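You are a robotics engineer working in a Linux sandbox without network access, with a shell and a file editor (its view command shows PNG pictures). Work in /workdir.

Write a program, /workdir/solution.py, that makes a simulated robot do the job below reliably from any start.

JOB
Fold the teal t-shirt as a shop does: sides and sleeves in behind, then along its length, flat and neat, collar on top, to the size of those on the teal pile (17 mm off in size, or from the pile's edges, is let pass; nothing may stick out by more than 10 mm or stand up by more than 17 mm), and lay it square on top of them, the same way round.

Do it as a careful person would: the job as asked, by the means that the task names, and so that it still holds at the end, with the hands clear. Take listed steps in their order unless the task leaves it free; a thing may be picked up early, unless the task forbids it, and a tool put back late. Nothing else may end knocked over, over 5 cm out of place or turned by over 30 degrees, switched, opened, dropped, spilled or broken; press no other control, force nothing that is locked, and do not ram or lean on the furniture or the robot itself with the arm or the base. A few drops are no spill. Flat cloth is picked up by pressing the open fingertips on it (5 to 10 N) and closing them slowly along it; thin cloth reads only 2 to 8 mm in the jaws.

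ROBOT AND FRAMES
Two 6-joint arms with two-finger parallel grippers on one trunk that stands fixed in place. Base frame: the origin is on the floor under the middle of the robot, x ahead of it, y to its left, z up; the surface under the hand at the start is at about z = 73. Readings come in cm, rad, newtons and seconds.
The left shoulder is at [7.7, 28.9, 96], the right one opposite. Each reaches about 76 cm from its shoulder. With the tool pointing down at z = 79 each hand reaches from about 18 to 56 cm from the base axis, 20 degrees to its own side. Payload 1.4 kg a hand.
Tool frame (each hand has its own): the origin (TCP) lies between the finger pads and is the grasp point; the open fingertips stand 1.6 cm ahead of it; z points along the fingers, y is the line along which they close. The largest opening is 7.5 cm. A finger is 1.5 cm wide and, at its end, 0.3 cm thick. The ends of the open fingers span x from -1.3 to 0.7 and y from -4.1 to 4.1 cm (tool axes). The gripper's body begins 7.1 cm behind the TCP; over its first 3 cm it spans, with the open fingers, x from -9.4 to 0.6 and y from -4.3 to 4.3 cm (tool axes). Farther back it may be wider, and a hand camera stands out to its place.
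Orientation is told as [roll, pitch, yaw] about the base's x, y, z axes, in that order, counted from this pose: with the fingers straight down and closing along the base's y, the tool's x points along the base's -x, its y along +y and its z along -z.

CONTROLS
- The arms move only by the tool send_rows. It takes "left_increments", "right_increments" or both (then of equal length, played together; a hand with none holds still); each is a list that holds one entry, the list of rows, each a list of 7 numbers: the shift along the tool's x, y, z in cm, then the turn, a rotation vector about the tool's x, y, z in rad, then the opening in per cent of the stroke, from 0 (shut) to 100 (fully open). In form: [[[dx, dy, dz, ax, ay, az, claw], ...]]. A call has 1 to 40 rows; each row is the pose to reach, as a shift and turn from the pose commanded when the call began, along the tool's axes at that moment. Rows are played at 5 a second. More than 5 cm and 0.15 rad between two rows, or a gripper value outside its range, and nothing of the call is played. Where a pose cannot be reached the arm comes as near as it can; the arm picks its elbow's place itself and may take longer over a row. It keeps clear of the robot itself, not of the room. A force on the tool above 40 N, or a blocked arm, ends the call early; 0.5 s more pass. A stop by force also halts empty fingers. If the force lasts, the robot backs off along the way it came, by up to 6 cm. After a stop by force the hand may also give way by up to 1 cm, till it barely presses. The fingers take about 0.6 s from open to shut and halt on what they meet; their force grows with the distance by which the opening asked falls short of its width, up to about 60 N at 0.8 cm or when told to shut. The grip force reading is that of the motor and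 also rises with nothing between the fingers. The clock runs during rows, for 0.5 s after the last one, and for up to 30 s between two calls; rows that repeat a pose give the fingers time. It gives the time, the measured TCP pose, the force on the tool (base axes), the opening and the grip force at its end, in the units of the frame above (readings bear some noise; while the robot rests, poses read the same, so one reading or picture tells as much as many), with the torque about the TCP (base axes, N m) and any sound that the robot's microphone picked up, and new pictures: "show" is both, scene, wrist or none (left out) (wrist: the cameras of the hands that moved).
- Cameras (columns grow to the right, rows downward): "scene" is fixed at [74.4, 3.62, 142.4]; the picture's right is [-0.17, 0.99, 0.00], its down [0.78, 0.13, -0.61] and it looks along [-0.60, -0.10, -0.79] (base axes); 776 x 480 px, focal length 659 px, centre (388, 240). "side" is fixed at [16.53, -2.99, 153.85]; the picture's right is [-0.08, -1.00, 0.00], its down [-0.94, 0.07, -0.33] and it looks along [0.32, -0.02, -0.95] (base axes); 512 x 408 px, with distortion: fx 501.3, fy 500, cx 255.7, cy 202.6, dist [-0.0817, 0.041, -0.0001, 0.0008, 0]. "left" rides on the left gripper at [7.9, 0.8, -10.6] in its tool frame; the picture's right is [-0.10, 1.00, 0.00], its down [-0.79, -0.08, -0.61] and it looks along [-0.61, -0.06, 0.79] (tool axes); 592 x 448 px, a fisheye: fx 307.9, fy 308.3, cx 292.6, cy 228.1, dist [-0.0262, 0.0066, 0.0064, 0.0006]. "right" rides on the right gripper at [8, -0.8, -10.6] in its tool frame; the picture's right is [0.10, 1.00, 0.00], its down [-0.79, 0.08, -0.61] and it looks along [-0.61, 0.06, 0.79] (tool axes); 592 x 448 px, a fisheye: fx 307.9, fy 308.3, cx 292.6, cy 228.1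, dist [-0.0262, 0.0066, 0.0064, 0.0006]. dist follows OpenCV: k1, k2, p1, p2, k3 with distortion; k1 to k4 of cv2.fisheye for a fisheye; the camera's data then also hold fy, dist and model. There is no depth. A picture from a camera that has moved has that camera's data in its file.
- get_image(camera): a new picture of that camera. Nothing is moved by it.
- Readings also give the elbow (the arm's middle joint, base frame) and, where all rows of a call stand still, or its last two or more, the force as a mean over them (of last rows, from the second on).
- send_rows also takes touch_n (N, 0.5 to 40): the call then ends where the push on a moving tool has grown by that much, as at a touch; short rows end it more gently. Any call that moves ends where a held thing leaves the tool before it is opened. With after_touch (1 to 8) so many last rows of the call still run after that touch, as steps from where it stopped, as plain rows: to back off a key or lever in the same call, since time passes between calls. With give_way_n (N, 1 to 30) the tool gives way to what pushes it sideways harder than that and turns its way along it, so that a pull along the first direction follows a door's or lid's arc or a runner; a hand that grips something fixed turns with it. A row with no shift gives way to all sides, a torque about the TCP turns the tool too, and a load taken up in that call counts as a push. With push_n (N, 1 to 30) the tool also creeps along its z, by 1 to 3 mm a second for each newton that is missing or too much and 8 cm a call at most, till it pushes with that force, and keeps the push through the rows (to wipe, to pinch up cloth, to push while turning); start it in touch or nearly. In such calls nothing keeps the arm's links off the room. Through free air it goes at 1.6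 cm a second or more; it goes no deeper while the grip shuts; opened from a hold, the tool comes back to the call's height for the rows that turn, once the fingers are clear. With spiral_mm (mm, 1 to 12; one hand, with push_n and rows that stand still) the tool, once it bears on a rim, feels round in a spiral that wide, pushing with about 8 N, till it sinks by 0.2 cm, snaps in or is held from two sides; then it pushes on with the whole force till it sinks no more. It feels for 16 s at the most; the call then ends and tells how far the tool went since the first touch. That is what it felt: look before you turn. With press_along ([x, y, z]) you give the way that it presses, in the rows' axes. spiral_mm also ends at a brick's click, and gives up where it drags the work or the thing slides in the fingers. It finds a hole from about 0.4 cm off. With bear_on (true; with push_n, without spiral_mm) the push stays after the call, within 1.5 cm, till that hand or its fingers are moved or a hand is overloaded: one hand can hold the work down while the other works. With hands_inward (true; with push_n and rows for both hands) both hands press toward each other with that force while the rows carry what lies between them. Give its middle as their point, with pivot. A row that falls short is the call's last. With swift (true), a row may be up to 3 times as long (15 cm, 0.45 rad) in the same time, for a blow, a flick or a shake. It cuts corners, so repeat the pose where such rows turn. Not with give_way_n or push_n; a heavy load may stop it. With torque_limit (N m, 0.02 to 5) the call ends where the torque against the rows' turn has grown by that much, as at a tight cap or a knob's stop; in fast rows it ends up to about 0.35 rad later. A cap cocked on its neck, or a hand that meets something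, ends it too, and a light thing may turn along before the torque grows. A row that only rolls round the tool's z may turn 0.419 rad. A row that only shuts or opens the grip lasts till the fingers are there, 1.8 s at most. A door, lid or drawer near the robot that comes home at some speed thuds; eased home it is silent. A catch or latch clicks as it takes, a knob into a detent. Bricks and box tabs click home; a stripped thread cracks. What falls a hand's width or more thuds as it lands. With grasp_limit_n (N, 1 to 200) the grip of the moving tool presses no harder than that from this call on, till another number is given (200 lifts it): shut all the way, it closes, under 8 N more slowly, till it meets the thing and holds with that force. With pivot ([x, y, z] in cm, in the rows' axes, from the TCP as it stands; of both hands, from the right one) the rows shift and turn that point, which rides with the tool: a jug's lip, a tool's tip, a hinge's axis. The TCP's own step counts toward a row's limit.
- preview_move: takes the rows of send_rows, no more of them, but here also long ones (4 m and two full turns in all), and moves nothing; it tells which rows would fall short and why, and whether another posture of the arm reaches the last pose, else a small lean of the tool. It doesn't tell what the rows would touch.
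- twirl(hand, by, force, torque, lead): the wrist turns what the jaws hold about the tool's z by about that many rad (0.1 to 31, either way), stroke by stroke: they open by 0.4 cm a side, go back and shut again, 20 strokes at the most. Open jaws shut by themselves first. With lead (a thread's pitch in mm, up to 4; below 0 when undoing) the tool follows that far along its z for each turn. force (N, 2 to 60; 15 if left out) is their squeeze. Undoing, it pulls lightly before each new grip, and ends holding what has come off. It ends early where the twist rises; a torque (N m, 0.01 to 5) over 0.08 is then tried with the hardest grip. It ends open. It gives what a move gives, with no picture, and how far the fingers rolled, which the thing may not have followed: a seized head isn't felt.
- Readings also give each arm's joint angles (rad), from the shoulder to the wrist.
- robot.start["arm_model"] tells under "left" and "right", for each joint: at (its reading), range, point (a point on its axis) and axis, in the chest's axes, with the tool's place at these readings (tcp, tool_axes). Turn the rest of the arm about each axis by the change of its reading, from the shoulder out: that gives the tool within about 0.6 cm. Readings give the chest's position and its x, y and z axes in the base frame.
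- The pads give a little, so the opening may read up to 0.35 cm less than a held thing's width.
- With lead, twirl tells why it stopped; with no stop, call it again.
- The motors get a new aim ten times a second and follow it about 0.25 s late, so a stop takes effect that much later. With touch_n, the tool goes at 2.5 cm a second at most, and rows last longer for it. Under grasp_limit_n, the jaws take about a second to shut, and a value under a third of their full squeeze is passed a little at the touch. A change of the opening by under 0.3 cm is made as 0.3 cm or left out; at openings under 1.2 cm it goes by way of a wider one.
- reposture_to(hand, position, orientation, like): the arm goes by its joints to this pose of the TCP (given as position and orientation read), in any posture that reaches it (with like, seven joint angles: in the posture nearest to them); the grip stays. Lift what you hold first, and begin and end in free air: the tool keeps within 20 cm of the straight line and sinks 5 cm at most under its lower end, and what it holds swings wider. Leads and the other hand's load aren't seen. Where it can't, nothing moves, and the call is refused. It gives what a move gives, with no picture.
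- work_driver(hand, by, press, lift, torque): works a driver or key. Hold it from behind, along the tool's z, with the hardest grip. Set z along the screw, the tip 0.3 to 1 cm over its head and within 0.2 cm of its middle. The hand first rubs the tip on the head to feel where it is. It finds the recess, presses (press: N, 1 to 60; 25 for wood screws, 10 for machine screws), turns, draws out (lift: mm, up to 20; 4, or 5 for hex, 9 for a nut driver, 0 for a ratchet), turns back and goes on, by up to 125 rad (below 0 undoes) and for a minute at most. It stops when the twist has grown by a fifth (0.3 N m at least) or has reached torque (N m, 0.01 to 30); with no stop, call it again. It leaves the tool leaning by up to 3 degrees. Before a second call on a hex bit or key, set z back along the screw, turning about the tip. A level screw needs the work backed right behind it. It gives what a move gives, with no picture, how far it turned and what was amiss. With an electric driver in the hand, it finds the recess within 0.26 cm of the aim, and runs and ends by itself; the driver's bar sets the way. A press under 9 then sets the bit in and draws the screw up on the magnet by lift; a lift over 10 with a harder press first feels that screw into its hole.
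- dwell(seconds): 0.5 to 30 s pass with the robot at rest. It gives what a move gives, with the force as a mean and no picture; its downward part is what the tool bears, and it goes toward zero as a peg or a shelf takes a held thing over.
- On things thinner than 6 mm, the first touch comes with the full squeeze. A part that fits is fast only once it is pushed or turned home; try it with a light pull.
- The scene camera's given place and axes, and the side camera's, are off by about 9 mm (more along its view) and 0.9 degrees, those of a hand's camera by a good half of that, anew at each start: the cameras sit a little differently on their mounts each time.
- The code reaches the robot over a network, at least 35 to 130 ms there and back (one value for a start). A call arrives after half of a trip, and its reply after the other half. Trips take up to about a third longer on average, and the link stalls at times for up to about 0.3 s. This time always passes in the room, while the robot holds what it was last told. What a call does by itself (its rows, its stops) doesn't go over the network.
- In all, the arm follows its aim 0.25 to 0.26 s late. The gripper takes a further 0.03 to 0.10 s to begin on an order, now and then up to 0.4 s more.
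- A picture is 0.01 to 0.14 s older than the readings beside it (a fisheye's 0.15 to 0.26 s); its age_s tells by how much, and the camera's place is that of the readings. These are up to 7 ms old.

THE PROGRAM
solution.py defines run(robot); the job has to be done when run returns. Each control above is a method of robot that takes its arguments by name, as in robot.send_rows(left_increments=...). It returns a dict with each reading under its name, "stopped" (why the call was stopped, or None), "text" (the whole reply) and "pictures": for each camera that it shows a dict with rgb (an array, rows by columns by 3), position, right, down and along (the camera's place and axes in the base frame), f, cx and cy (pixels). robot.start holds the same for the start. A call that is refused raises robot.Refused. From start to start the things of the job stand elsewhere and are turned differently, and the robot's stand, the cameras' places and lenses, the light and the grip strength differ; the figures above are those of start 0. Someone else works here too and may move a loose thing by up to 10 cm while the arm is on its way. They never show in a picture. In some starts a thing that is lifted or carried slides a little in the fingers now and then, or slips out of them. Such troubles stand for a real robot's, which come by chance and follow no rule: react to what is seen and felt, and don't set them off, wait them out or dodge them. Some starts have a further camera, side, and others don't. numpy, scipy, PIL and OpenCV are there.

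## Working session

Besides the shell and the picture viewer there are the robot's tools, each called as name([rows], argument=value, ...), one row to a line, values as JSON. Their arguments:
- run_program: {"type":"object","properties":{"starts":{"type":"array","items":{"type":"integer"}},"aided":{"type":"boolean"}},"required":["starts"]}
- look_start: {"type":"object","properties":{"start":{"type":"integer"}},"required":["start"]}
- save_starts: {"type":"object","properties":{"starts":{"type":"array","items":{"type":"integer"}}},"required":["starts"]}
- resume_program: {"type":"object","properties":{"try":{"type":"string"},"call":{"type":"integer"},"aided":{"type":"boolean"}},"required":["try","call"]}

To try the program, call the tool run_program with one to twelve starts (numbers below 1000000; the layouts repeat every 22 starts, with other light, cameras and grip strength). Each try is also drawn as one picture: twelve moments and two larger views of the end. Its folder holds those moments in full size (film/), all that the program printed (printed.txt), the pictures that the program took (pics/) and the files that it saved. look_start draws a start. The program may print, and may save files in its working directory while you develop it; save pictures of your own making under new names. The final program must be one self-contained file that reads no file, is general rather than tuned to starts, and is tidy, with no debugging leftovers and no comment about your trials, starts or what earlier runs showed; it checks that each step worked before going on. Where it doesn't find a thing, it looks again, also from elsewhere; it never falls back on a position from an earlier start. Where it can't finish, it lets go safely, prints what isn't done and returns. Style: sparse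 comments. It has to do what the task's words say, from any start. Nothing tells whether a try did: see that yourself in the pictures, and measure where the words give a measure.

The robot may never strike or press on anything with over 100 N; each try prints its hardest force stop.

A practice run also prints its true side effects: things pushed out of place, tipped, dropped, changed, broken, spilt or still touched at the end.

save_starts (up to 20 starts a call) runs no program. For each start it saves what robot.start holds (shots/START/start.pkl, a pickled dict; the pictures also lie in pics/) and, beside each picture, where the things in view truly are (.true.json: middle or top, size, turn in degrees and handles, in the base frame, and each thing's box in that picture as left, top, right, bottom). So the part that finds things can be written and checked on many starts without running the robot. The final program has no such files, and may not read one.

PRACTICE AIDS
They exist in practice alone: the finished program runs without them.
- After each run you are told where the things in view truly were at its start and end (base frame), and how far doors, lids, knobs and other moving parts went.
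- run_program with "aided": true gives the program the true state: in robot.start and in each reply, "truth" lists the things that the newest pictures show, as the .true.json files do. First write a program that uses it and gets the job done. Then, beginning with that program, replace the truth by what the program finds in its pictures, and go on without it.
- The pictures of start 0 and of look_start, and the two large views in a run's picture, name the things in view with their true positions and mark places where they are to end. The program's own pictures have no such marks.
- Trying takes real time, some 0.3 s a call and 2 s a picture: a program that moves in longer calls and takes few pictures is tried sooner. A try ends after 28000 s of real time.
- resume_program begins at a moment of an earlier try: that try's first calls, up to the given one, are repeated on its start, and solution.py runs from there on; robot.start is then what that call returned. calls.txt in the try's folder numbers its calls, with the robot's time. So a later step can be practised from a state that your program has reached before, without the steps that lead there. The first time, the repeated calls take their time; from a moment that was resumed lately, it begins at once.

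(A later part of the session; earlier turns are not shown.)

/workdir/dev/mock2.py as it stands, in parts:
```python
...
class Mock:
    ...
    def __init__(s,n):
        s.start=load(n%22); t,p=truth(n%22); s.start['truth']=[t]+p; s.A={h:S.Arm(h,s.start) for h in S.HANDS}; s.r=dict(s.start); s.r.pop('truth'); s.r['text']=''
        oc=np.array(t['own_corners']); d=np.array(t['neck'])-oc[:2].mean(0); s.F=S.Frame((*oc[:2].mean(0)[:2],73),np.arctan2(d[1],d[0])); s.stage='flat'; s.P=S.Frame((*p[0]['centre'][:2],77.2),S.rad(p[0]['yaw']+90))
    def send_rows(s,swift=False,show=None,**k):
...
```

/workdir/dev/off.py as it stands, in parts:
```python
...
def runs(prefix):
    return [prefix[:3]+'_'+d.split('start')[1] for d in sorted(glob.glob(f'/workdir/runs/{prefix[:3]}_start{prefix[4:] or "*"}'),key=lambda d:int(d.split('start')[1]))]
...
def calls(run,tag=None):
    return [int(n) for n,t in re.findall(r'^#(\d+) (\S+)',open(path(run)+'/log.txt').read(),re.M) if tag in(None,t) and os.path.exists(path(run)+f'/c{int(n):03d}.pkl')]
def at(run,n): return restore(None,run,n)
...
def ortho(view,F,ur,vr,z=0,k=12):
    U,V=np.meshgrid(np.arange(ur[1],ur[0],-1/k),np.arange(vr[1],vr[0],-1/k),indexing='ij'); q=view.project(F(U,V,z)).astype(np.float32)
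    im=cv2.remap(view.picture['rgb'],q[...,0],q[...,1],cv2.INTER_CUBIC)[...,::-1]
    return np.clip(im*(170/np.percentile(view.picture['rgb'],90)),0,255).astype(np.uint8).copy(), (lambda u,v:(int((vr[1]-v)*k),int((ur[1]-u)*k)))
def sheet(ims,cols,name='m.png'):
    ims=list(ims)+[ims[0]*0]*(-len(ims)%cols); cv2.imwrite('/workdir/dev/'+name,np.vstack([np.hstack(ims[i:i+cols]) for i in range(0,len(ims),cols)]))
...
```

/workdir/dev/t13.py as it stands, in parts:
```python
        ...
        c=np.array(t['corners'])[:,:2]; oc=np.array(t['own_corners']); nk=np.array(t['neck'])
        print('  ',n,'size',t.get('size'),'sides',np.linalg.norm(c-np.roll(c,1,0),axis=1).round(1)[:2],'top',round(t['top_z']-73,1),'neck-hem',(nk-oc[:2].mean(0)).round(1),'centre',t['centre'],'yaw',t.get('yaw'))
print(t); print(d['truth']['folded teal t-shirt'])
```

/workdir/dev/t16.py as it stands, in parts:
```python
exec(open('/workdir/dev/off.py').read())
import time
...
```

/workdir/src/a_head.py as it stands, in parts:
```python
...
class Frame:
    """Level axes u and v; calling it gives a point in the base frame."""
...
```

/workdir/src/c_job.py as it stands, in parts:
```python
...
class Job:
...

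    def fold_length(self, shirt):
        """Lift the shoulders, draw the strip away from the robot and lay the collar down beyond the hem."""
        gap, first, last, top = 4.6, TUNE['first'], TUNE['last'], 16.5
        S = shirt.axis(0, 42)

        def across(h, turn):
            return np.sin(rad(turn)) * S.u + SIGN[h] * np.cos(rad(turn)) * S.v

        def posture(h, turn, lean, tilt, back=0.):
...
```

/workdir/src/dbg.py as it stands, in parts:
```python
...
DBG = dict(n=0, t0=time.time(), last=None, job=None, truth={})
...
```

run_program(starts=[0,25,48,77,100,129,149,175,184,207,235,247], aided=true)

```text
start 0: the program ran to its end; ended at 213 s after 76 calls; force stops 0; side effects: none; picture: runs/025_start0/film.png
truly, at the start (base frame, cm): teal t-shirt middle [48.6, -5.9, 73.2], its own corners (two of the hem, then the upper outer ends) [[23.1, -18.7, 73.2], [28.3, 14.2, 73.2], [63.9, 17.2, 73.3], [56.0, -32.6, 73.3]], the middle of its top edge [68.6, -9.1, 73.2], 100% lying open; folded teal t-shirt middle [43.7, 36.8, 76.1], turned -108.0 degrees; folded teal t-shirt middle [44.3, 35.9, 74.0], turned -111.0 degrees
truly, at the end (base frame, cm): teal t-shirt middle [35.0, 12.6, 74.3], its own corners (two of the hem, then the upper outer ends) [[43.5, 12.5, 74.3], [41.6, 5.7, 73.9], [36.8, 14.3, 74.3], [35.2, 12.8, 73.4]], the middle of its top edge [46.0, 9.5, 73.2], 30% lying open; folded teal t-shirt middle [43.7, 36.8, 76.1], turned -108.0 degrees; folded teal t-shirt middle [44.3, 35.9, 74.0], turned -111.0 degrees
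error

start 25: the program ran to its end; ended at 146 s after 53 calls; force stops 0; side effects: none; picture: runs/025_start25/film.png
truly, at the start (base frame, cm): teal t-shirt middle [46.7, -8.5, 73.2], its own corners (two of the hem, then the upper outer ends) [[31.1, -32.4, 73.2], [19.0, -1.4, 73.2], [48.2, 19.2, 73.3], [66.5, -27.8, 73.3]], the middle of its top edge [65.6, -1.1, 73.2], 100% lying open; folded teal t-shirt middle [32.0, 32.0, 76.1], turned -82.0 degrees; folded teal t-shirt middle [33.3, 31.8, 74.0], turned -85.0 degrees
truly, at the end (base frame, cm): teal t-shirt middle [41.8, -5.1, 74.5], its own corners (two of the hem, then the upper outer ends) [[33.7, -7.2, 74.5], [34.9, -1.2, 74.2], [37.8, -5.6, 73.5], [43.8, -8.0, 74.4]], the middle of its top edge [30.2, -4.5, 73.2], 30% lying open; folded teal t-shirt middle [32.0, 32.0, 76.1], turned -82.0 degrees; folded teal t-shirt middle [33.3, 31.8, 74.0], turned -85.0 degrees
error

start 48: the program ran to its end; ended at 179 s after 54 calls; force stops 0; side effects: none; picture: runs/025_start48/film.png
truly, at the start (base frame, cm): teal t-shirt middle [43.4, 9.3, 73.2], its own corners (two of the hem, then the upper outer ends) [[17.3, -2.2, 73.2], [24.2, 30.3, 73.2], [59.8, 31.6, 73.3], [49.4, -17.8, 73.3]], the middle of its top edge [63.2, 5.1, 73.2], 100% lying open; folded teal t-shirt middle [40.1, 60.3, 76.1], turned -72.0 degrees; folded teal t-shirt middle [41.4, 60.3, 74.0], turned -75.0 degrees
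truly, at the end (base frame, cm): teal t-shirt middle [41.2, 0.5, 74.4], its own corners (two of the hem, then the upper outer ends) [[34.6, -2.4, 73.9], [33.7, 3.8, 73.8], [40.2, -1.9, 74.3], [38.7, 0.4, 73.5]], the middle of its top edge [28.9, 0.4, 73.2], 29% lying open; folded teal t-shirt middle [40.1, 60.3, 76.1], turned -72.0 degrees; folded teal t-shirt middle [41.4, 60.3, 74.0], turned -75.0 degrees
error

start 77: the program ran to its end; ended at 147 s after 52 calls; force stops 0; side effects: none; picture: runs/025_start77/film.png
truly, at the start (base frame, cm): teal t-shirt middle [51.4, -2.6, 73.2], its own corners (two of the hem, then the upper outer ends) [[30.0, -21.4, 73.2], [26.8, 11.7, 73.2], [60.4, 23.6, 73.3], [65.3, -26.7, 73.3]], the middle of its top edge [71.6, -0.7, 73.2], 100% lying open
truly, at the end (base frame, cm): teal t-shirt middle [42.7, -3.9, 74.4], its own corners (two of the hem, then the upper outer ends) [[34.1, -9.1, 74.1], [35.3, 0.0, 73.9], [42.9, -3.5, 73.5], [43.1, -11.9, 74.1]], the middle of its top edge [30.7, -3.1, 73.2], 30% lying open; folded teal t-shirt middle [53.2, 46.5, 76.1], turned -75.0 degrees; folded teal t-shirt middle [54.5, 46.7, 74.0], turned -78.0 degrees
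error

start 100: the program ran to its end; ended at 146 s after 52 calls; force stops 0; side effects: none; picture: runs/025_start100/film.png
truly, at the start (base frame, cm): teal t-shirt middle [53.3, 9.3, 73.2], its own corners (two of the hem, then the upper outer ends) [[29.0, -5.6, 73.2], [31.5, 27.6, 73.2], [66.7, 33.6, 73.3], [62.9, -16.8, 73.3]], the middle of its top edge [73.5, 7.7, 73.2], 100% lying open; folded teal t-shirt middle [50.8, 46.6, 76.1], turned -71.0 degrees; folded teal t-shirt middle [52.1, 46.5, 74.0], turned -73.0 degrees
truly, at the end (base frame, cm): teal t-shirt middle [42.3, -2.4, 74.5], its own corners (two of the hem, then the upper outer ends) [[34.0, -9.3, 74.4], [35.0, 0.6, 74.2], [43.9, 1.1, 73.9], [44.2, -7.9, 73.6]], the middle of its top edge [30.1, -2.0, 73.2], 30% lying open; folded teal t-shirt middle [50.8, 46.6, 76.1], turned -71.0 degrees; folded teal t-shirt middle [52.1, 46.5, 74.0], turned -73.0 degrees
error

start 129: the program ran to its end; ended at 147 s after 45 calls; force stops 0; side effects: none; picture: runs/025_start129/film.png
truly, at the start (base frame, cm): teal t-shirt middle [43.3, -3.4, 73.2], its own corners (two of the hem, then the upper outer ends) [[17.4, -15.3, 73.2], [23.7, 17.3, 73.2], [59.4, 19.2, 73.3], [49.8, -30.4, 73.3]], the middle of its top edge [63.2, -7.3, 73.2], 100% lying open; folded teal t-shirt middle [34.0, 49.2, 76.1], turned -59.0 degrees; folded teal t-shirt middle [35.2, 48.7, 74.0], turned -62.0 degrees
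truly, at the end (base frame, cm): teal t-shirt middle [46.3, 25.8, 74.4], its own corners (two of the hem, then the upper outer ends) [[52.8, 31.4, 74.4], [54.8, 25.6, 74.2], [50.1, 22.1, 74.6], [43.8, 28.9, 74.1]], the middle of its top edge [55.8, 32.9, 73.2], 28% lying open; folded teal t-shirt middle [34.0, 49.2, 76.1], turned -59.0 degrees; folded teal t-shirt middle [35.2, 48.7, 74.0], turned -62.0 degrees
error

start 149: the program ran to its end; ended at 162 s after 51 calls; force stops 0; side effects: none; picture: runs/025_start149/film.png
truly, at the start (base frame, cm): teal t-shirt middle [46.2, 11.1, 73.2], its own corners (two of the hem, then the upper outer ends) [[26.1, -9.1, 73.2], [20.6, 23.7, 73.2], [53.4, 37.9, 73.3], [61.7, -11.9, 73.3]], the middle of its top edge [66.2, 14.4, 73.2], 100% lying open; folded teal t-shirt middle [41.5, 55.5, 76.1], turned -111.0 degrees; folded teal t-shirt middle [42.1, 54.8, 74.0], turned -114.0 degrees
truly, at the end (base frame, cm): teal t-shirt middle [41.5, -1.0, 74.5], its own corners (two of the hem, then the upper outer ends) [[33.2, -2.1, 74.6], [34.7, 2.0, 73.6], [40.8, 4.4, 73.9], [43.6, -6.2, 74.3]], the middle of its top edge [29.4, -0.9, 73.3], 29% lying open; folded teal t-shirt middle [41.5, 55.5, 76.1], turned -111.0 degrees; folded teal t-shirt middle [42.1, 54.8, 74.0], turned -114.0 degrees
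error

start 175: the program ran to its end; ended at 170 s after 50 calls; force stops 1, the hardest at 40 N; side effects: none; picture: runs/025_start175/film.png
truly, at the start (base frame, cm): teal t-shirt middle [51.2, -4.0, 73.2], its own corners (two of the hem, then the upper outer ends) [[29.2, -22.1, 73.2], [27.0, 11.2, 73.2], [61.0, 22.0, 73.3], [64.3, -28.4, 73.3]], the middle of its top edge [71.4, -2.7, 73.2], 100% lying open; folded teal t-shirt middle [45.2, 46.9, 76.1], turned -111.0 degrees; folded teal t-shirt middle [45.8, 46.2, 74.0], turned -113.0 degrees
truly, at the end (base frame, cm): teal t-shirt middle [35.6, 23.2, 74.3], its own corners (two of the hem, then the upper outer ends) [[42.3, 21.8, 74.0], [39.3, 16.5, 74.2], [32.4, 19.4, 74.4], [37.3, 23.8, 73.6]], the middle of its top edge [45.4, 15.6, 74.1], 29% lying open; folded teal t-shirt middle [45.2, 46.9, 76.1], turned -111.0 degrees; folded teal t-shirt middle [45.8, 46.2, 74.0], turned -113.0 degrees
error

start 184: the program ran to its end; ended at 178 s after 58 calls; force stops 1, the hardest at 40 N; side effects: none; picture: runs/025_start184/film.png
truly, at the start (base frame, cm): teal t-shirt middle [47.6, -15.5, 73.2], its own corners (two of the hem, then the upper outer ends) [[24.6, -32.3, 73.2], [24.3, 1.0, 73.2], [58.9, 9.8, 73.3], [59.3, -40.6, 73.3]], the middle of its top edge [67.9, -15.4, 73.2], 100% lying open; folded teal t-shirt middle [38.9, 30.3, 76.1], turned -83.0 degrees; folded teal t-shirt middle [40.2, 30.1, 74.0], turned -85.0 degrees
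truly, at the end (base frame, cm): teal t-shirt middle [41.6, -1.6, 74.4], its own corners (two of the hem, then the upper outer ends) [[34.8, -5.0, 74.6], [35.7, 0.6, 74.0], [40.1, 1.3, 74.6], [41.9, -8.3, 74.3]], the middle of its top edge [29.1, -2.2, 73.2], 30% lying open; folded teal t-shirt middle [38.9, 30.3, 76.1], turned -83.0 degrees; folded teal t-shirt middle [40.2, 30.1, 74.0], turned -85.0 degrees
error

start 207: the program ran to its end; ended at 168 s after 57 calls; force stops 1, the hardest at 40 N; side effects: none; picture: runs/025_start207/film.png
truly, at the start (base frame, cm): teal t-shirt middle [47.3, 10.7, 73.2], its own corners (two of the hem, then the upper outer ends) [[24.4, -6.3, 73.2], [23.9, 27.0, 73.2], [58.4, 36.1, 73.3], [59.2, -14.3, 73.3]], the middle of its top edge [67.6, 11.0, 73.2], 100% lying open; folded teal t-shirt middle [30.8, 44.9, 76.1], turned -85.0 degrees; folded teal t-shirt middle [32.2, 44.5, 74.0], turned -88.0 degrees
truly, at the end (base frame, cm): teal t-shirt middle [41.1, -0.1, 74.4], its own corners (two of the hem, then the upper outer ends) [[33.9, -4.2, 74.2], [33.1, 3.2, 73.7], [40.5, 4.2, 74.0], [42.3, -4.9, 73.9]], the middle of its top edge [28.8, -0.9, 73.2], 30% lying open; folded teal t-shirt middle [30.8, 44.9, 76.1], turned -85.0 degrees; folded teal t-shirt middle [32.2, 44.5, 74.0], turned -88.0 degrees
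error

start 235: the program ran to its end; ended at 149 s after 51 calls; force stops 0; side effects: none; picture: runs/025_start235/film.png
truly, at the start (base frame, cm): teal t-shirt middle [43.4, -6.4, 73.2], its own corners (two of the hem, then the upper outer ends) [[19.3, -21.6, 73.2], [21.3, 11.6, 73.2], [56.5, 18.0, 73.3], [53.3, -32.3, 73.3]], the middle of its top edge [63.7, -7.7, 73.2], 100% lying open
truly, at the end (base frame, cm): teal t-shirt middle [41.4, 2.0, 74.7], its own corners (two of the hem, then the upper outer ends) [[34.5, 0.3, 73.9], [32.6, 3.8, 74.7], [39.6, 6.0, 74.1], [45.4, -3.1, 73.8]], the middle of its top edge [30.2, 2.3, 73.2], 28% lying open; folded teal t-shirt middle [49.0, 42.5, 76.1], turned -81.0 degrees; folded teal t-shirt middle [50.4, 42.5, 74.0], turned -84.0 degrees
error

start 247: the program ran to its end; ended at 149 s after 46 calls; force stops 0; side effects: none; picture: runs/025_start247/film.png
truly, at the start (base frame, cm): teal t-shirt middle [51.7, 5.4, 73.2], its own corners (two of the hem, then the upper outer ends) [[29.1, -11.9, 73.2], [28.1, 21.4, 73.2], [62.4, 31.0, 73.3], [63.9, -19.5, 73.3]], the middle of its top edge [72.0, 6.0, 73.2], 100% lying open; folded teal t-shirt middle [46.9, 44.9, 76.1], turned -119.0 degrees; folded teal t-shirt middle [47.2, 44.2, 74.0], turned -122.0 degrees
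truly, at the end (base frame, cm): teal t-shirt middle [32.5, 23.3, 74.4], its own corners (two of the hem, then the upper outer ends) [[40.0, 23.1, 74.5], [36.7, 15.9, 73.8], [29.2, 17.3, 75.1], [31.8, 26.8, 73.5]], the middle of its top edge [44.4, 18.5, 73.2], 30% lying open; folded teal t-shirt middle [46.9, 44.9, 76.1], turned -119.0 degrees; folded teal t-shirt middle [47.2, 44.2, 74.0], turned -122.0 degrees
error
```

```bash
cd /workdir; for s in 0 25 48 77 100 129 149 175 184 207 235 247; do echo "== $s"; grep -E 'SETBACK' runs/025_start$s/log.txt | cut -c1-150; tail -4 runs/025_start$s/log.txt | cut -c1-150; done
```

```text
== 0
SETBACK Setback('the folded shirt is not beside the pile')
SETBACK Setback('the folded shirt is not beside the pile')
SETBACK Setback('the folded shirt is not beside the pile')
SETBACK Setback('the folded shirt is not beside the pile')
  File "solution.py", line 963, in do
    raise Impasse(setback)
<run_path>.Impasse: the folded shirt is not beside the pile

== 25
SETBACK Setback('the pile is not where it was')
SETBACK Setback('the pile is not where it was')
SETBACK Setback('the pile is not where it was')
SETBACK Setback('the pile is not where it was')
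  File "solution.py", line 963, in do
    raise Impasse(setback)
<run_path>.Impasse: the pile is not where it was

== 48
SETBACK Setback('the pile is not where it was')
SETBACK Setback('the pile is not where it was')
SETBACK Setback('the pile is not where it was')
SETBACK Setback('the pile is not where it was')
  File "solution.py", line 963, in do
    raise Impasse(setback)
<run_path>.Impasse: the pile is not where it was

== 77
SETBACK Setback('the pile is not where it was')
SETBACK Setback('the pile is not where it was')
SETBACK Setback('the pile is not where it was')
SETBACK Setback('the pile is not where it was')
  File "solution.py", line 963, in do
    raise Impasse(setback)
<run_path>.Impasse: the pile is not where it was

== 100
SETBACK Setback('the pile is not where it was')
SETBACK Setback('the pile is not where it was')
SETBACK Setback('the pile is not where it was')
SETBACK Setback('the pile is not where it was')
  File "solution.py", line 963, in do
    raise Impasse(setback)
<run_path>.Impasse: the pile is not where it was

== 129
SETBACK Setback('the folded shirt is not beside the pile')
  File "solution.py", line 672, in find_shirt
    raise Impasse('the shirt was not found')
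<run_path>.Impasse: the shirt was not found

== 149
SETBACK Setback('the pile is not where it was')
SETBACK Setback('the pile is not where it was')
SETBACK Setback('the pile is not where it was')
SETBACK Setback('the pile is not where it was')
  File "solution.py", line 963, in do
    raise Impasse(setback)
<run_path>.Impasse: the pile is not where it was

== 175
SETBACK Setback('stopped in row 7 (left hand): the force on the tool passed its limit at 40 N (the readings are from after the stop); the commanded po
SETBACK Setback('the folded shirt is not beside the pile')
  File "solution.py", line 672, in find_shirt
    raise Impasse('the shirt was not found')
<run_path>.Impasse: the shirt was not found

== 184
SETBACK Setback('stopped in row 7 (right hand): the force on the tool passed its limit at 40 N (the readings are from after the stop); the commanded p
SETBACK Setback('the pile is not where it was')
SETBACK Setback('the pile is not where it was')
SETBACK Setback('the pile is not where it was')
  File "solution.py", line 963, in do
    raise Impasse(setback)
<run_path>.Impasse: the pile is not where it was

== 207
SETBACK Setback('stopped in row 7 (left hand): the force on the tool passed its limit at 40 N (the readings are from after the stop); the commanded po
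SETBACK Setback('the pile is not where it was')
SETBACK Setback('the pile is not where it was')
SETBACK Setback('the pile is not where it was')
  File "solution.py", line 963, in do
    raise Impasse(setback)
<run_path>.Impasse: the pile is not where it was

== 235
SETBACK Setback('the pile is not where it was')
SETBACK Setback('the pile is not where it was')
SETBACK Setback('the pile is not where it was')
SETBACK Setback('the pile is not where it was')
  File "solution.py", line 963, in do
    raise Impasse(setback)
<run_path>.Impasse: the pile is not where it was

== 247
SETBACK Setback('the folded shirt is not beside the pile')
  File "solution.py", line 672, in find_shirt
    raise Impasse('the shirt was not found')
<run_path>.Impasse: the shirt was not found
```

```bash
cd /workdir; for s in 25 48 77 100 149 184 207 235 0 129 175 247; do echo "== $s"; grep -A4 'FIT survey' runs/025_start$s/log.txt | head -5| cut -c1-150;  done; python3 dev/pp.py 6 300 025 hover:0/l,hover:1/l,hover:2/l
```

```text
== 25
  FIT survey print [31.74 31.85 77.2 ] 8.1 cpu 0.15
      view [0.02 0.04 0.48] [-0.4  0.   0.1] agree 1.0
      view [-0.02  0.13  0.06] [ 1.   0.3 -0.3] agree 0.42
      view [-0.01 -0.16  0.23] [-1.4 -0.6 -0.2] agree 0.75
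      pile true in fit [0.28 0.12] -0.1
== 48
  FIT survey print [40.03 60.28 77.2 ] 18.2 cpu 0.14
      view [-0.09  0.01  0.38] [-0.5  0.   0.1] agree 1.0
      view [ 0.   -0.15  0.09] [-0.9 -0.7  0.3] agree 0.25
      view [0.09 0.14 0.04] [ 0.2 -1.5  0.4] agree 0.75
      pile true in fit [ 0.08 -0.  ] -0.2
== 77
  FIT survey print [53.27 47.3  77.2 ] 15.3 cpu 0.15
      view [-0.04 -0.    0.23] [ 0.1 -0.3  0.1] agree 0.83
      view [0. 0. 0.] [0. 0. 0.] agree 0.0
      view [0.04 0.   0.2 ] [ 0.2 -2.   0.1] agree 0.42
      pile true in fit [-0.28 -0.75] -0.3
== 100
  FIT survey print [50.66 46.94 77.2 ] 19.7 cpu 0.14
      view [-0.15 -0.02  0.33] [-0.7  0.2  0.1] agree 1.0
      view [-0.07  0.03  0.03] [ 0.5 -0.7  0.3] agree 0.25
      view [ 0.22 -0.02  0.2 ] [-0.4 -1.5  0.5] agree 0.75
      pile true in fit [ 0.02 -0.37] -0.7
== 149
  FIT survey print [41.11 55.84 77.2 ] -20.3 cpu 0.14
      view [-0.02 -0.01  0.08] [-0.8  0.4  0.5] agree 0.67
      view [-0.03 -0.08 -0.09] [-1.7  0.2 -0.5] agree 0.17
      view [ 0.04  0.1  -0.06] [-0.2 -1.2  0.3] agree 0.67
      pile true in fit [ 0.49 -0.19] -0.7
== 184
  FIT survey print [38.89 30.14 77.2 ] 7.7 cpu 0.15
      view [-0.04  0.09  0.42] [-0.3  0.  -0.2] agree 0.92
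      view [-0.    0.03  0.16] [ 0.9 -0.5  0.2] agree 0.17
      view [ 0.05 -0.12  0.27] [-1.  -0.8 -0.2] agree 0.67
      pile true in fit [0.03 0.15] -0.7
== 207
  FIT survey print [30.8  44.08 77.2 ] 5.2 cpu 0.15
      view [0.   0.01 0.28] [-0.7 -0.3  0.1] agree 0.92
      view [ 0.03 -0.1  -0.13] [-1.9  0.2 -0.2] agree 0.33
      view [-0.03  0.08  0.06] [ 0.2 -0.4 -0. ] agree 0.75
      pile true in fit [0.08 0.81] -0.2
== 235
  FIT survey print [49.55 41.91 77.2 ] 9.4 cpu 0.14
      view [-0.06  0.03  0.32] [ 0.  -0.2 -0.2] agree 0.83
      view [ 0.08 -0.05  0.02] [-0.5 -0.8 -0.2] agree 0.08
      view [-0.02  0.02  0.02] [ 0.8 -0.7 -0.1] agree 0.42
      pile true in fit [-0.45  0.67] -0.4
== 0
  FIT survey print [43.8  37.12 77.2 ] -17.5 cpu 0.15
      view [-0.01  0.03  0.24] [-0.2  0.1  0.5] agree 0.67
      view [-0.01 -0.08  0.1 ] [ 0.  -0.5 -0.3] agree 0.67
      view [0.01 0.05 0.19] [-0.9 -0.9 -0.2] agree 0.5
      pile true in fit [ 0.   -0.33] -0.5
== 129
  FIT survey print [33.98 48.74 77.2 ] 30.7 cpu 0.15
      view [-0.    0.02  0.18] [-0.2 -0.4 -0. ] agree 1.0
      view [ 0.01 -0.09  0.09] [-0.4 -0.5  0. ] agree 0.5
      view [-0.01  0.07 -0.06] [ 0.5 -0.5  0.4] agree 0.67
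      pile true in fit [0.25 0.39] 0.3
== 175
  FIT survey print [45.43 47.26 77.2 ] -20.4 cpu 0.16
      view [-0.04  0.06  0.23] [-0.2  0.1  0.1] agree 1.0
      view [ 0.06 -0.04 -0.02] [-1.7 -0.5 -0.6] agree 0.67
      view [-0.02 -0.02 -0.01] [-0.2 -1.2 -0.1] agree 0.5
      pile true in fit [-0.1  -0.42] -0.6
== 247
  FIT survey print [47.03 44.9  77.2 ] -29.4 cpu 0.14
      view [-0.03  0.06  0.36] [-0.9 -0.5  0.4] agree 1.0
      view [ 0.02 -0.19  0.01] [-2.2 -0.4 -0.8] agree 0.75
      view [0.02 0.14 0.12] [-1.  -1.2 -0. ] agree 0.5
      pile true in fit [-0.12 -0.06] 0.4
```

View /workdir/dev/m.png

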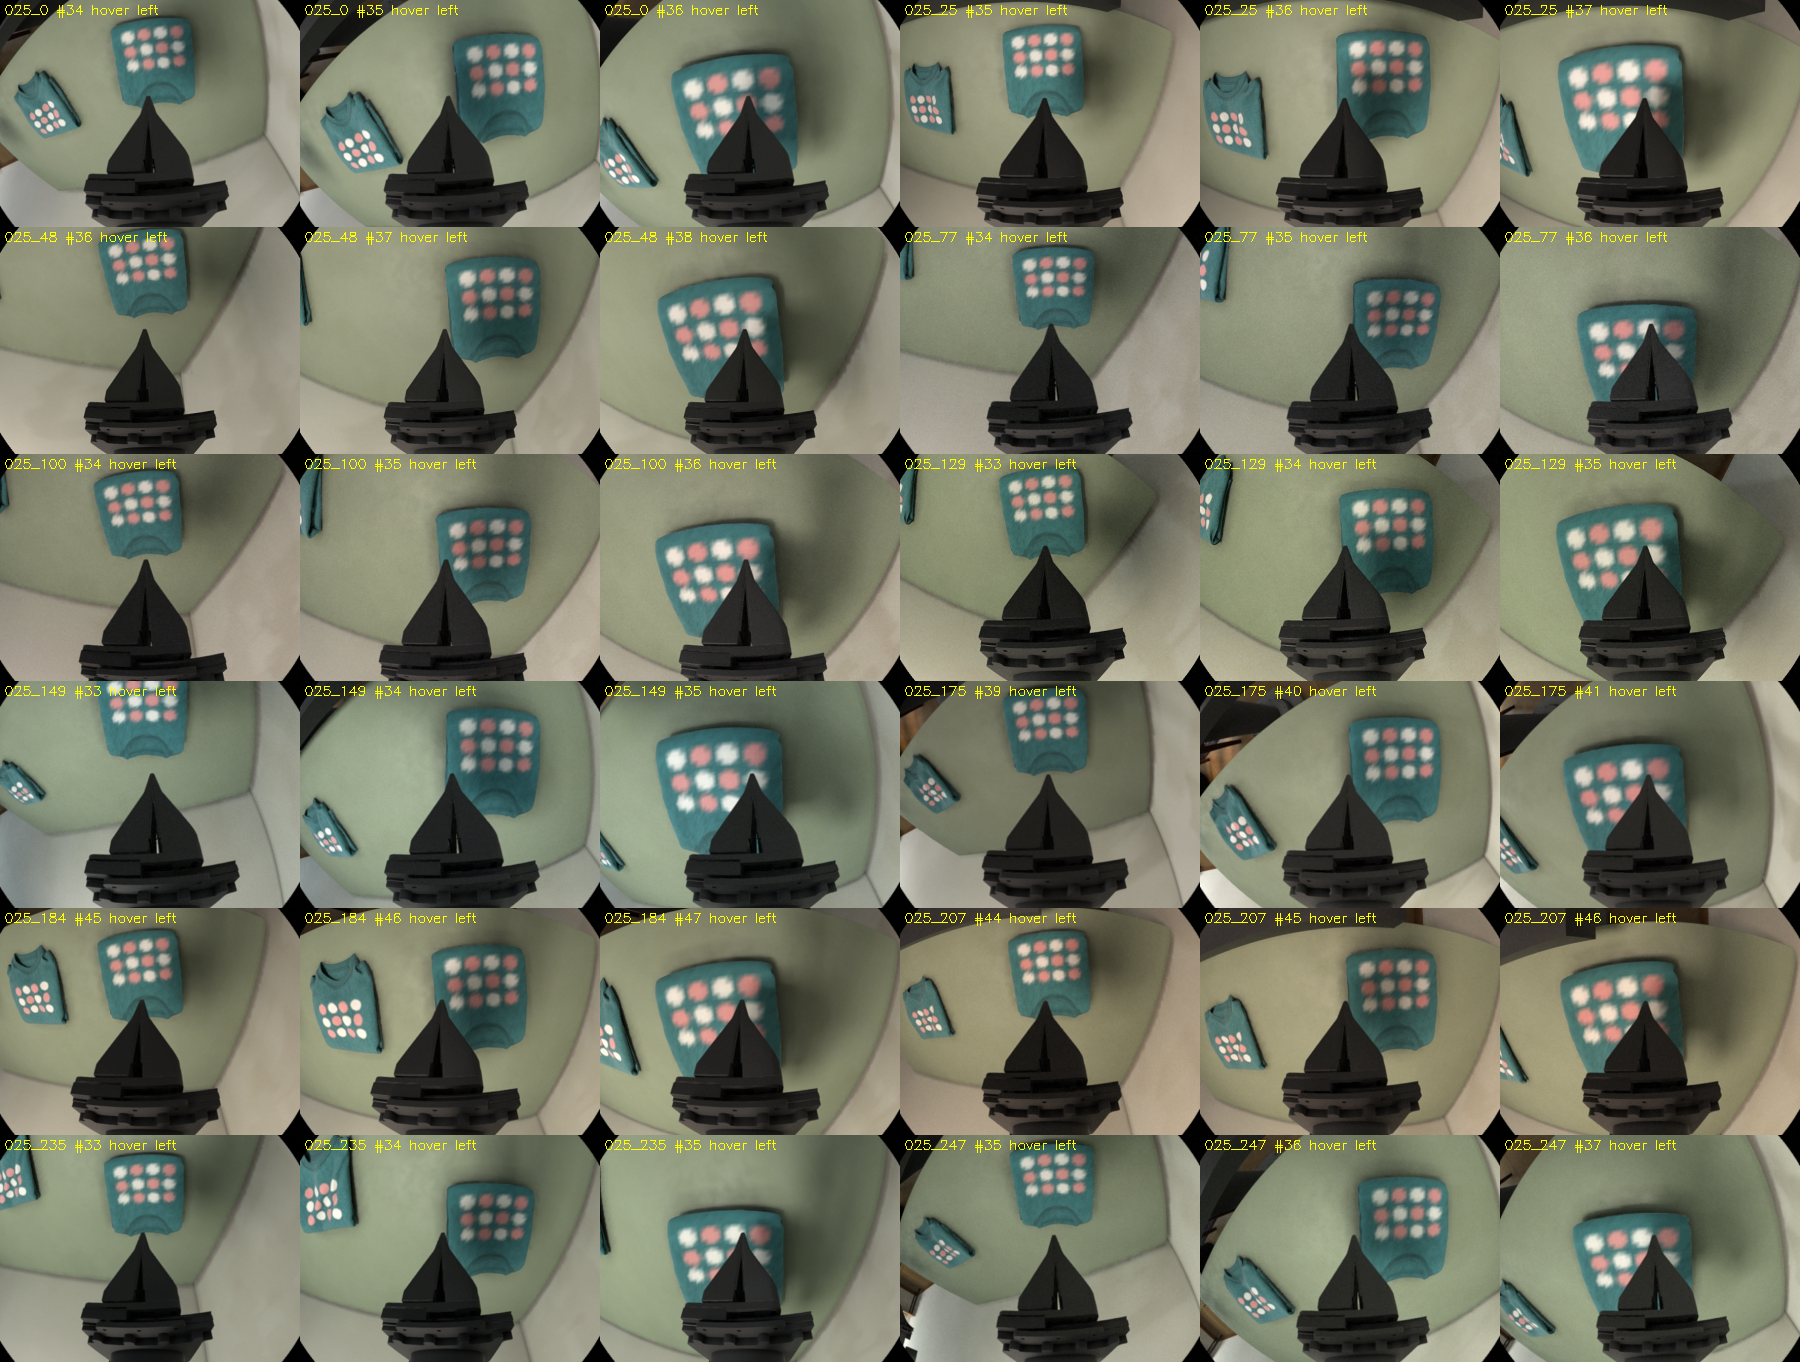

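```bash
cd /workdir; cat > dev/t17.py <<'E'
exec(open('/workdir/dev/off.py').read())
ims=[]
for run,k in (('025_77',1),('025_235',1),('025_149',1),('025_184',1),('025_0',3),('025_0',4),('025_129',3),('025_129',4),('025_175',3),('025_175',4),('025_247',3),('025_247',4)):
    J=at(run,calls(run,'hover')[k]); v=J.views[0]; rgb=v.picture['rgb']
    im=np.clip(rgb[...,::-1]*(170/np.percentile(rgb,90)),0,255).astype(np.uint8)
    m=np.zeros_like(im); m[v.teal]=(160,120,0); m[v.table]=(0,120,0); m[v.print]=(255,255,255)
    cv2.putText(im,run,(4,14),0,0.5,(0,255,255),1)
    ims.append(cv2.resize(np.hstack([im,m]),None,fx=0.55,fy=0.55,interpolation=cv2.INTER_AREA))
sheet(ims,3)
E
python3 dev/t17.py
```

```text
(no output)
```

View /workdir/dev/m.png

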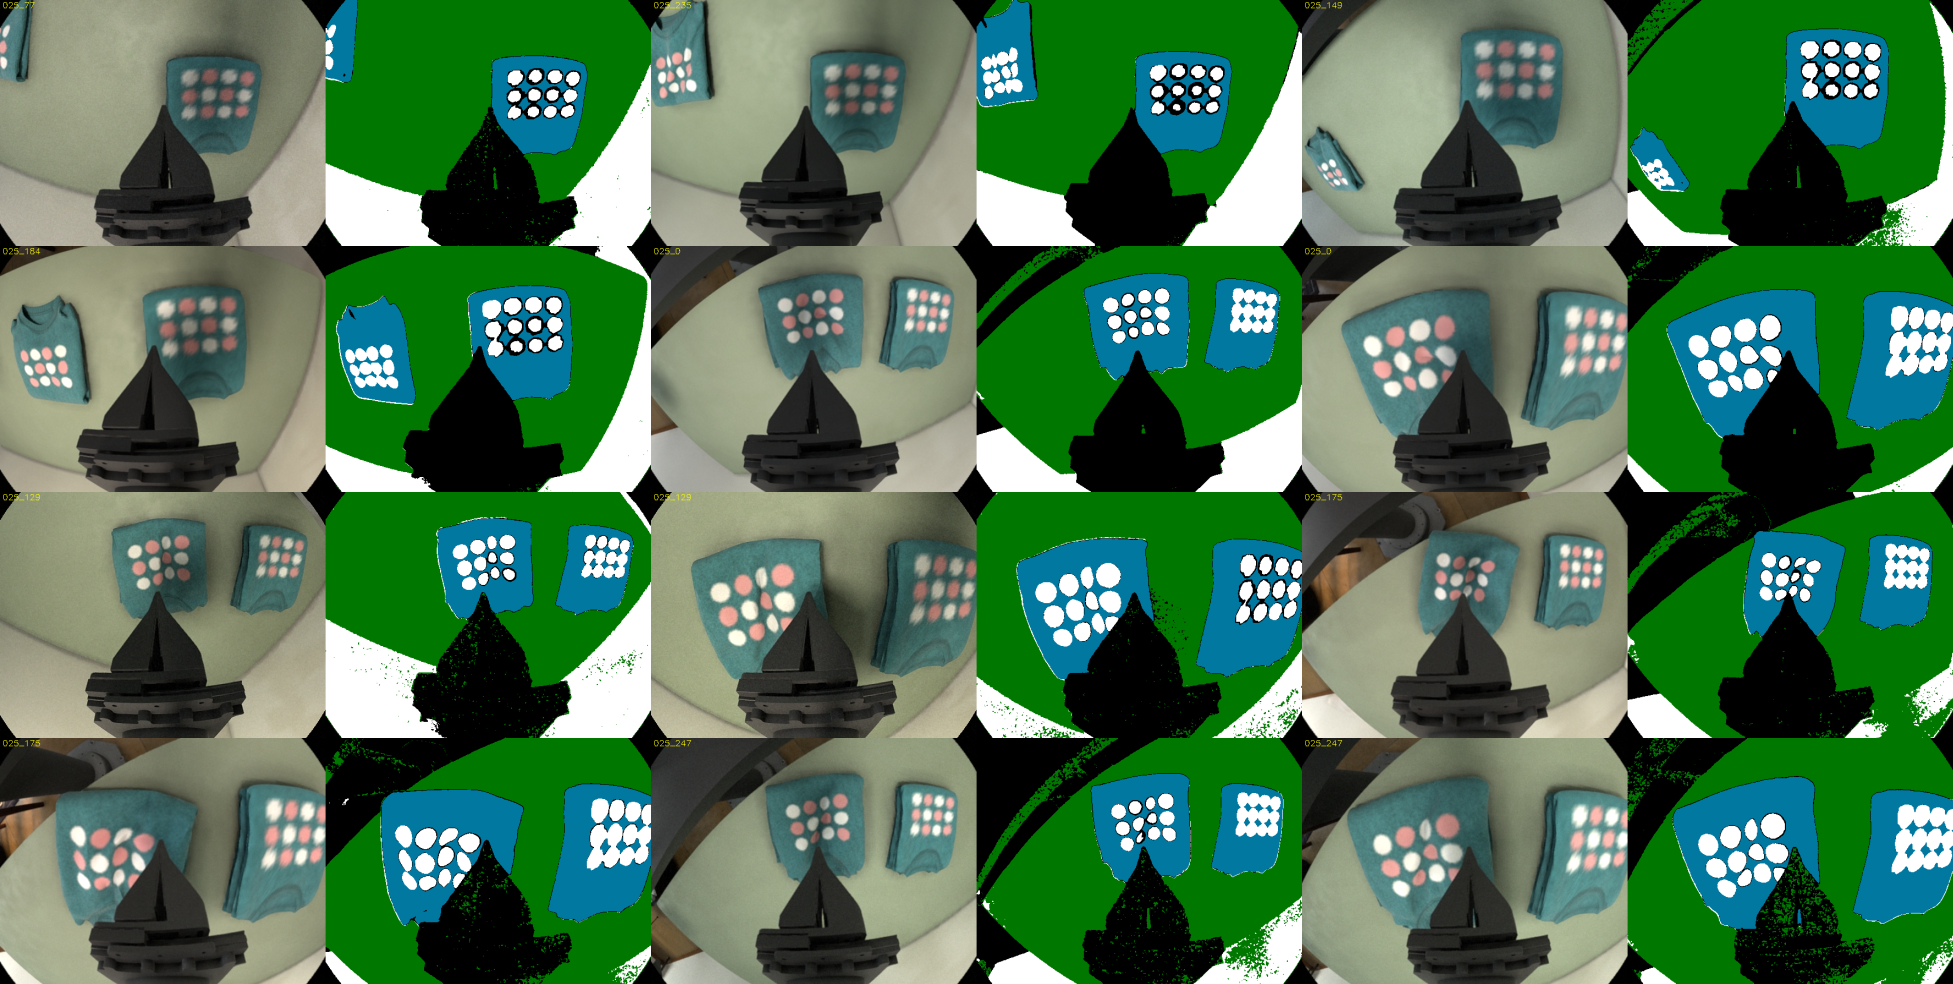

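```bash
cd /workdir; cat > dev/t18.py <<'E'
exec(open('/workdir/dev/off.py').read())
ims=[]
for run in runs(sys.argv[1]):
    k=calls(run,'fold_length')[-1]; n=min(c for c in calls(run,'go_home') if c>k)
    J=at(run,n); t=DBG['truth']['teal t-shirt']; c=np.array(t['centre']); F=Frame((c[0],c[1],73),0.)
    cc=np.array(t['corners'])[:,:2]; oc=np.array(t['own_corners']); nk=np.array(t['neck'])
    print(run,n,'k',int(run[4:])//22%3,'size',t.get('size'),'sides',np.linalg.norm(cc-np.roll(cc,1,0),axis=1).round(1)[:2],'top',round(t['top_z']-73,1),'neck-hem',(nk-oc[:2].mean(0)).round(1))
    for v in J.views:
        im,f=ortho(v,F,(-16,14),(-13,13),2,11); cv2.putText(im,run+f" #{n} {t['top_z']-73:.1f} k{int(run[4:])//22%3}",(4,14),0,0.5,(0,255,255),1); ims.append(im)
sheet(ims,6)
print(t)
E
python3 dev/t18.py 025
```

```text
025_0 33 k 0 size None sides [20.8 18.5] top 3.9 neck-hem [-3.3 -0.7 -0.8]
025_25 34 k 1 size None sides [21.3 18.1] top 4.0 neck-hem [-4.1 -0.3 -1.1]
025_48 35 k 2 size None sides [17.7 21.9] top 4.3 neck-hem [-5.3 -0.3 -0.6]
025_77 33 k 0 size None sides [20.8 17.5] top 4.0 neck-hem [-4.   1.4 -0.8]
025_100 33 k 1 size None sides [18.5 19.8] top 4.7 neck-hem [-4.4  2.4 -1.1]
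025_129 32 k 2 size None sides [17.8 20.3] top 4.1 neck-hem [-2.8 -2.4 -1.3]
025_149 32 k 0 size None sides [20.  16.9] top 4.5 neck-hem [-4.6 -0.8 -0.8]
025_175 38 k 1 size None sides [17.8 22.3] top 4.1 neck-hem [-6.   0.8 -1. ]
025_184 44 k 2 size None sides [17.7 22.2] top 3.8 neck-hem [-6.1  0.  -1.1]
025_207 43 k 0 size None sides [19.3 21.2] top 3.7 neck-hem [-4.7 -0.4 -0.8]
025_235 32 k 1 size None sides [17.5 20.6] top 5.0 neck-hem [-3.3  0.2 -1.1]
025_247 34 k 2 size None sides [20.9 17. ] top 3.8 neck-hem [-6.  -0.4 -0.8]
{'name': 'teal t-shirt', 'centre': [40.8, -1.3, 74.5], 'corners': [[30.4, 7.9, 74.1], [28.6, -9.0, 73.8], [49.7, -11.3, 74.8], [51.3, 7.6, 74.7]], 'top_z': 76.8, 'own_corners': [[33.6, -4.3, 74.5], [34.3, 3.8, 73.6], [41.7, 5.7, 75.0], [42.8, -4.1, 73.5]], 'lies_open': 0.31, 'neck': [28.0, -0.6, 73.2]}
```

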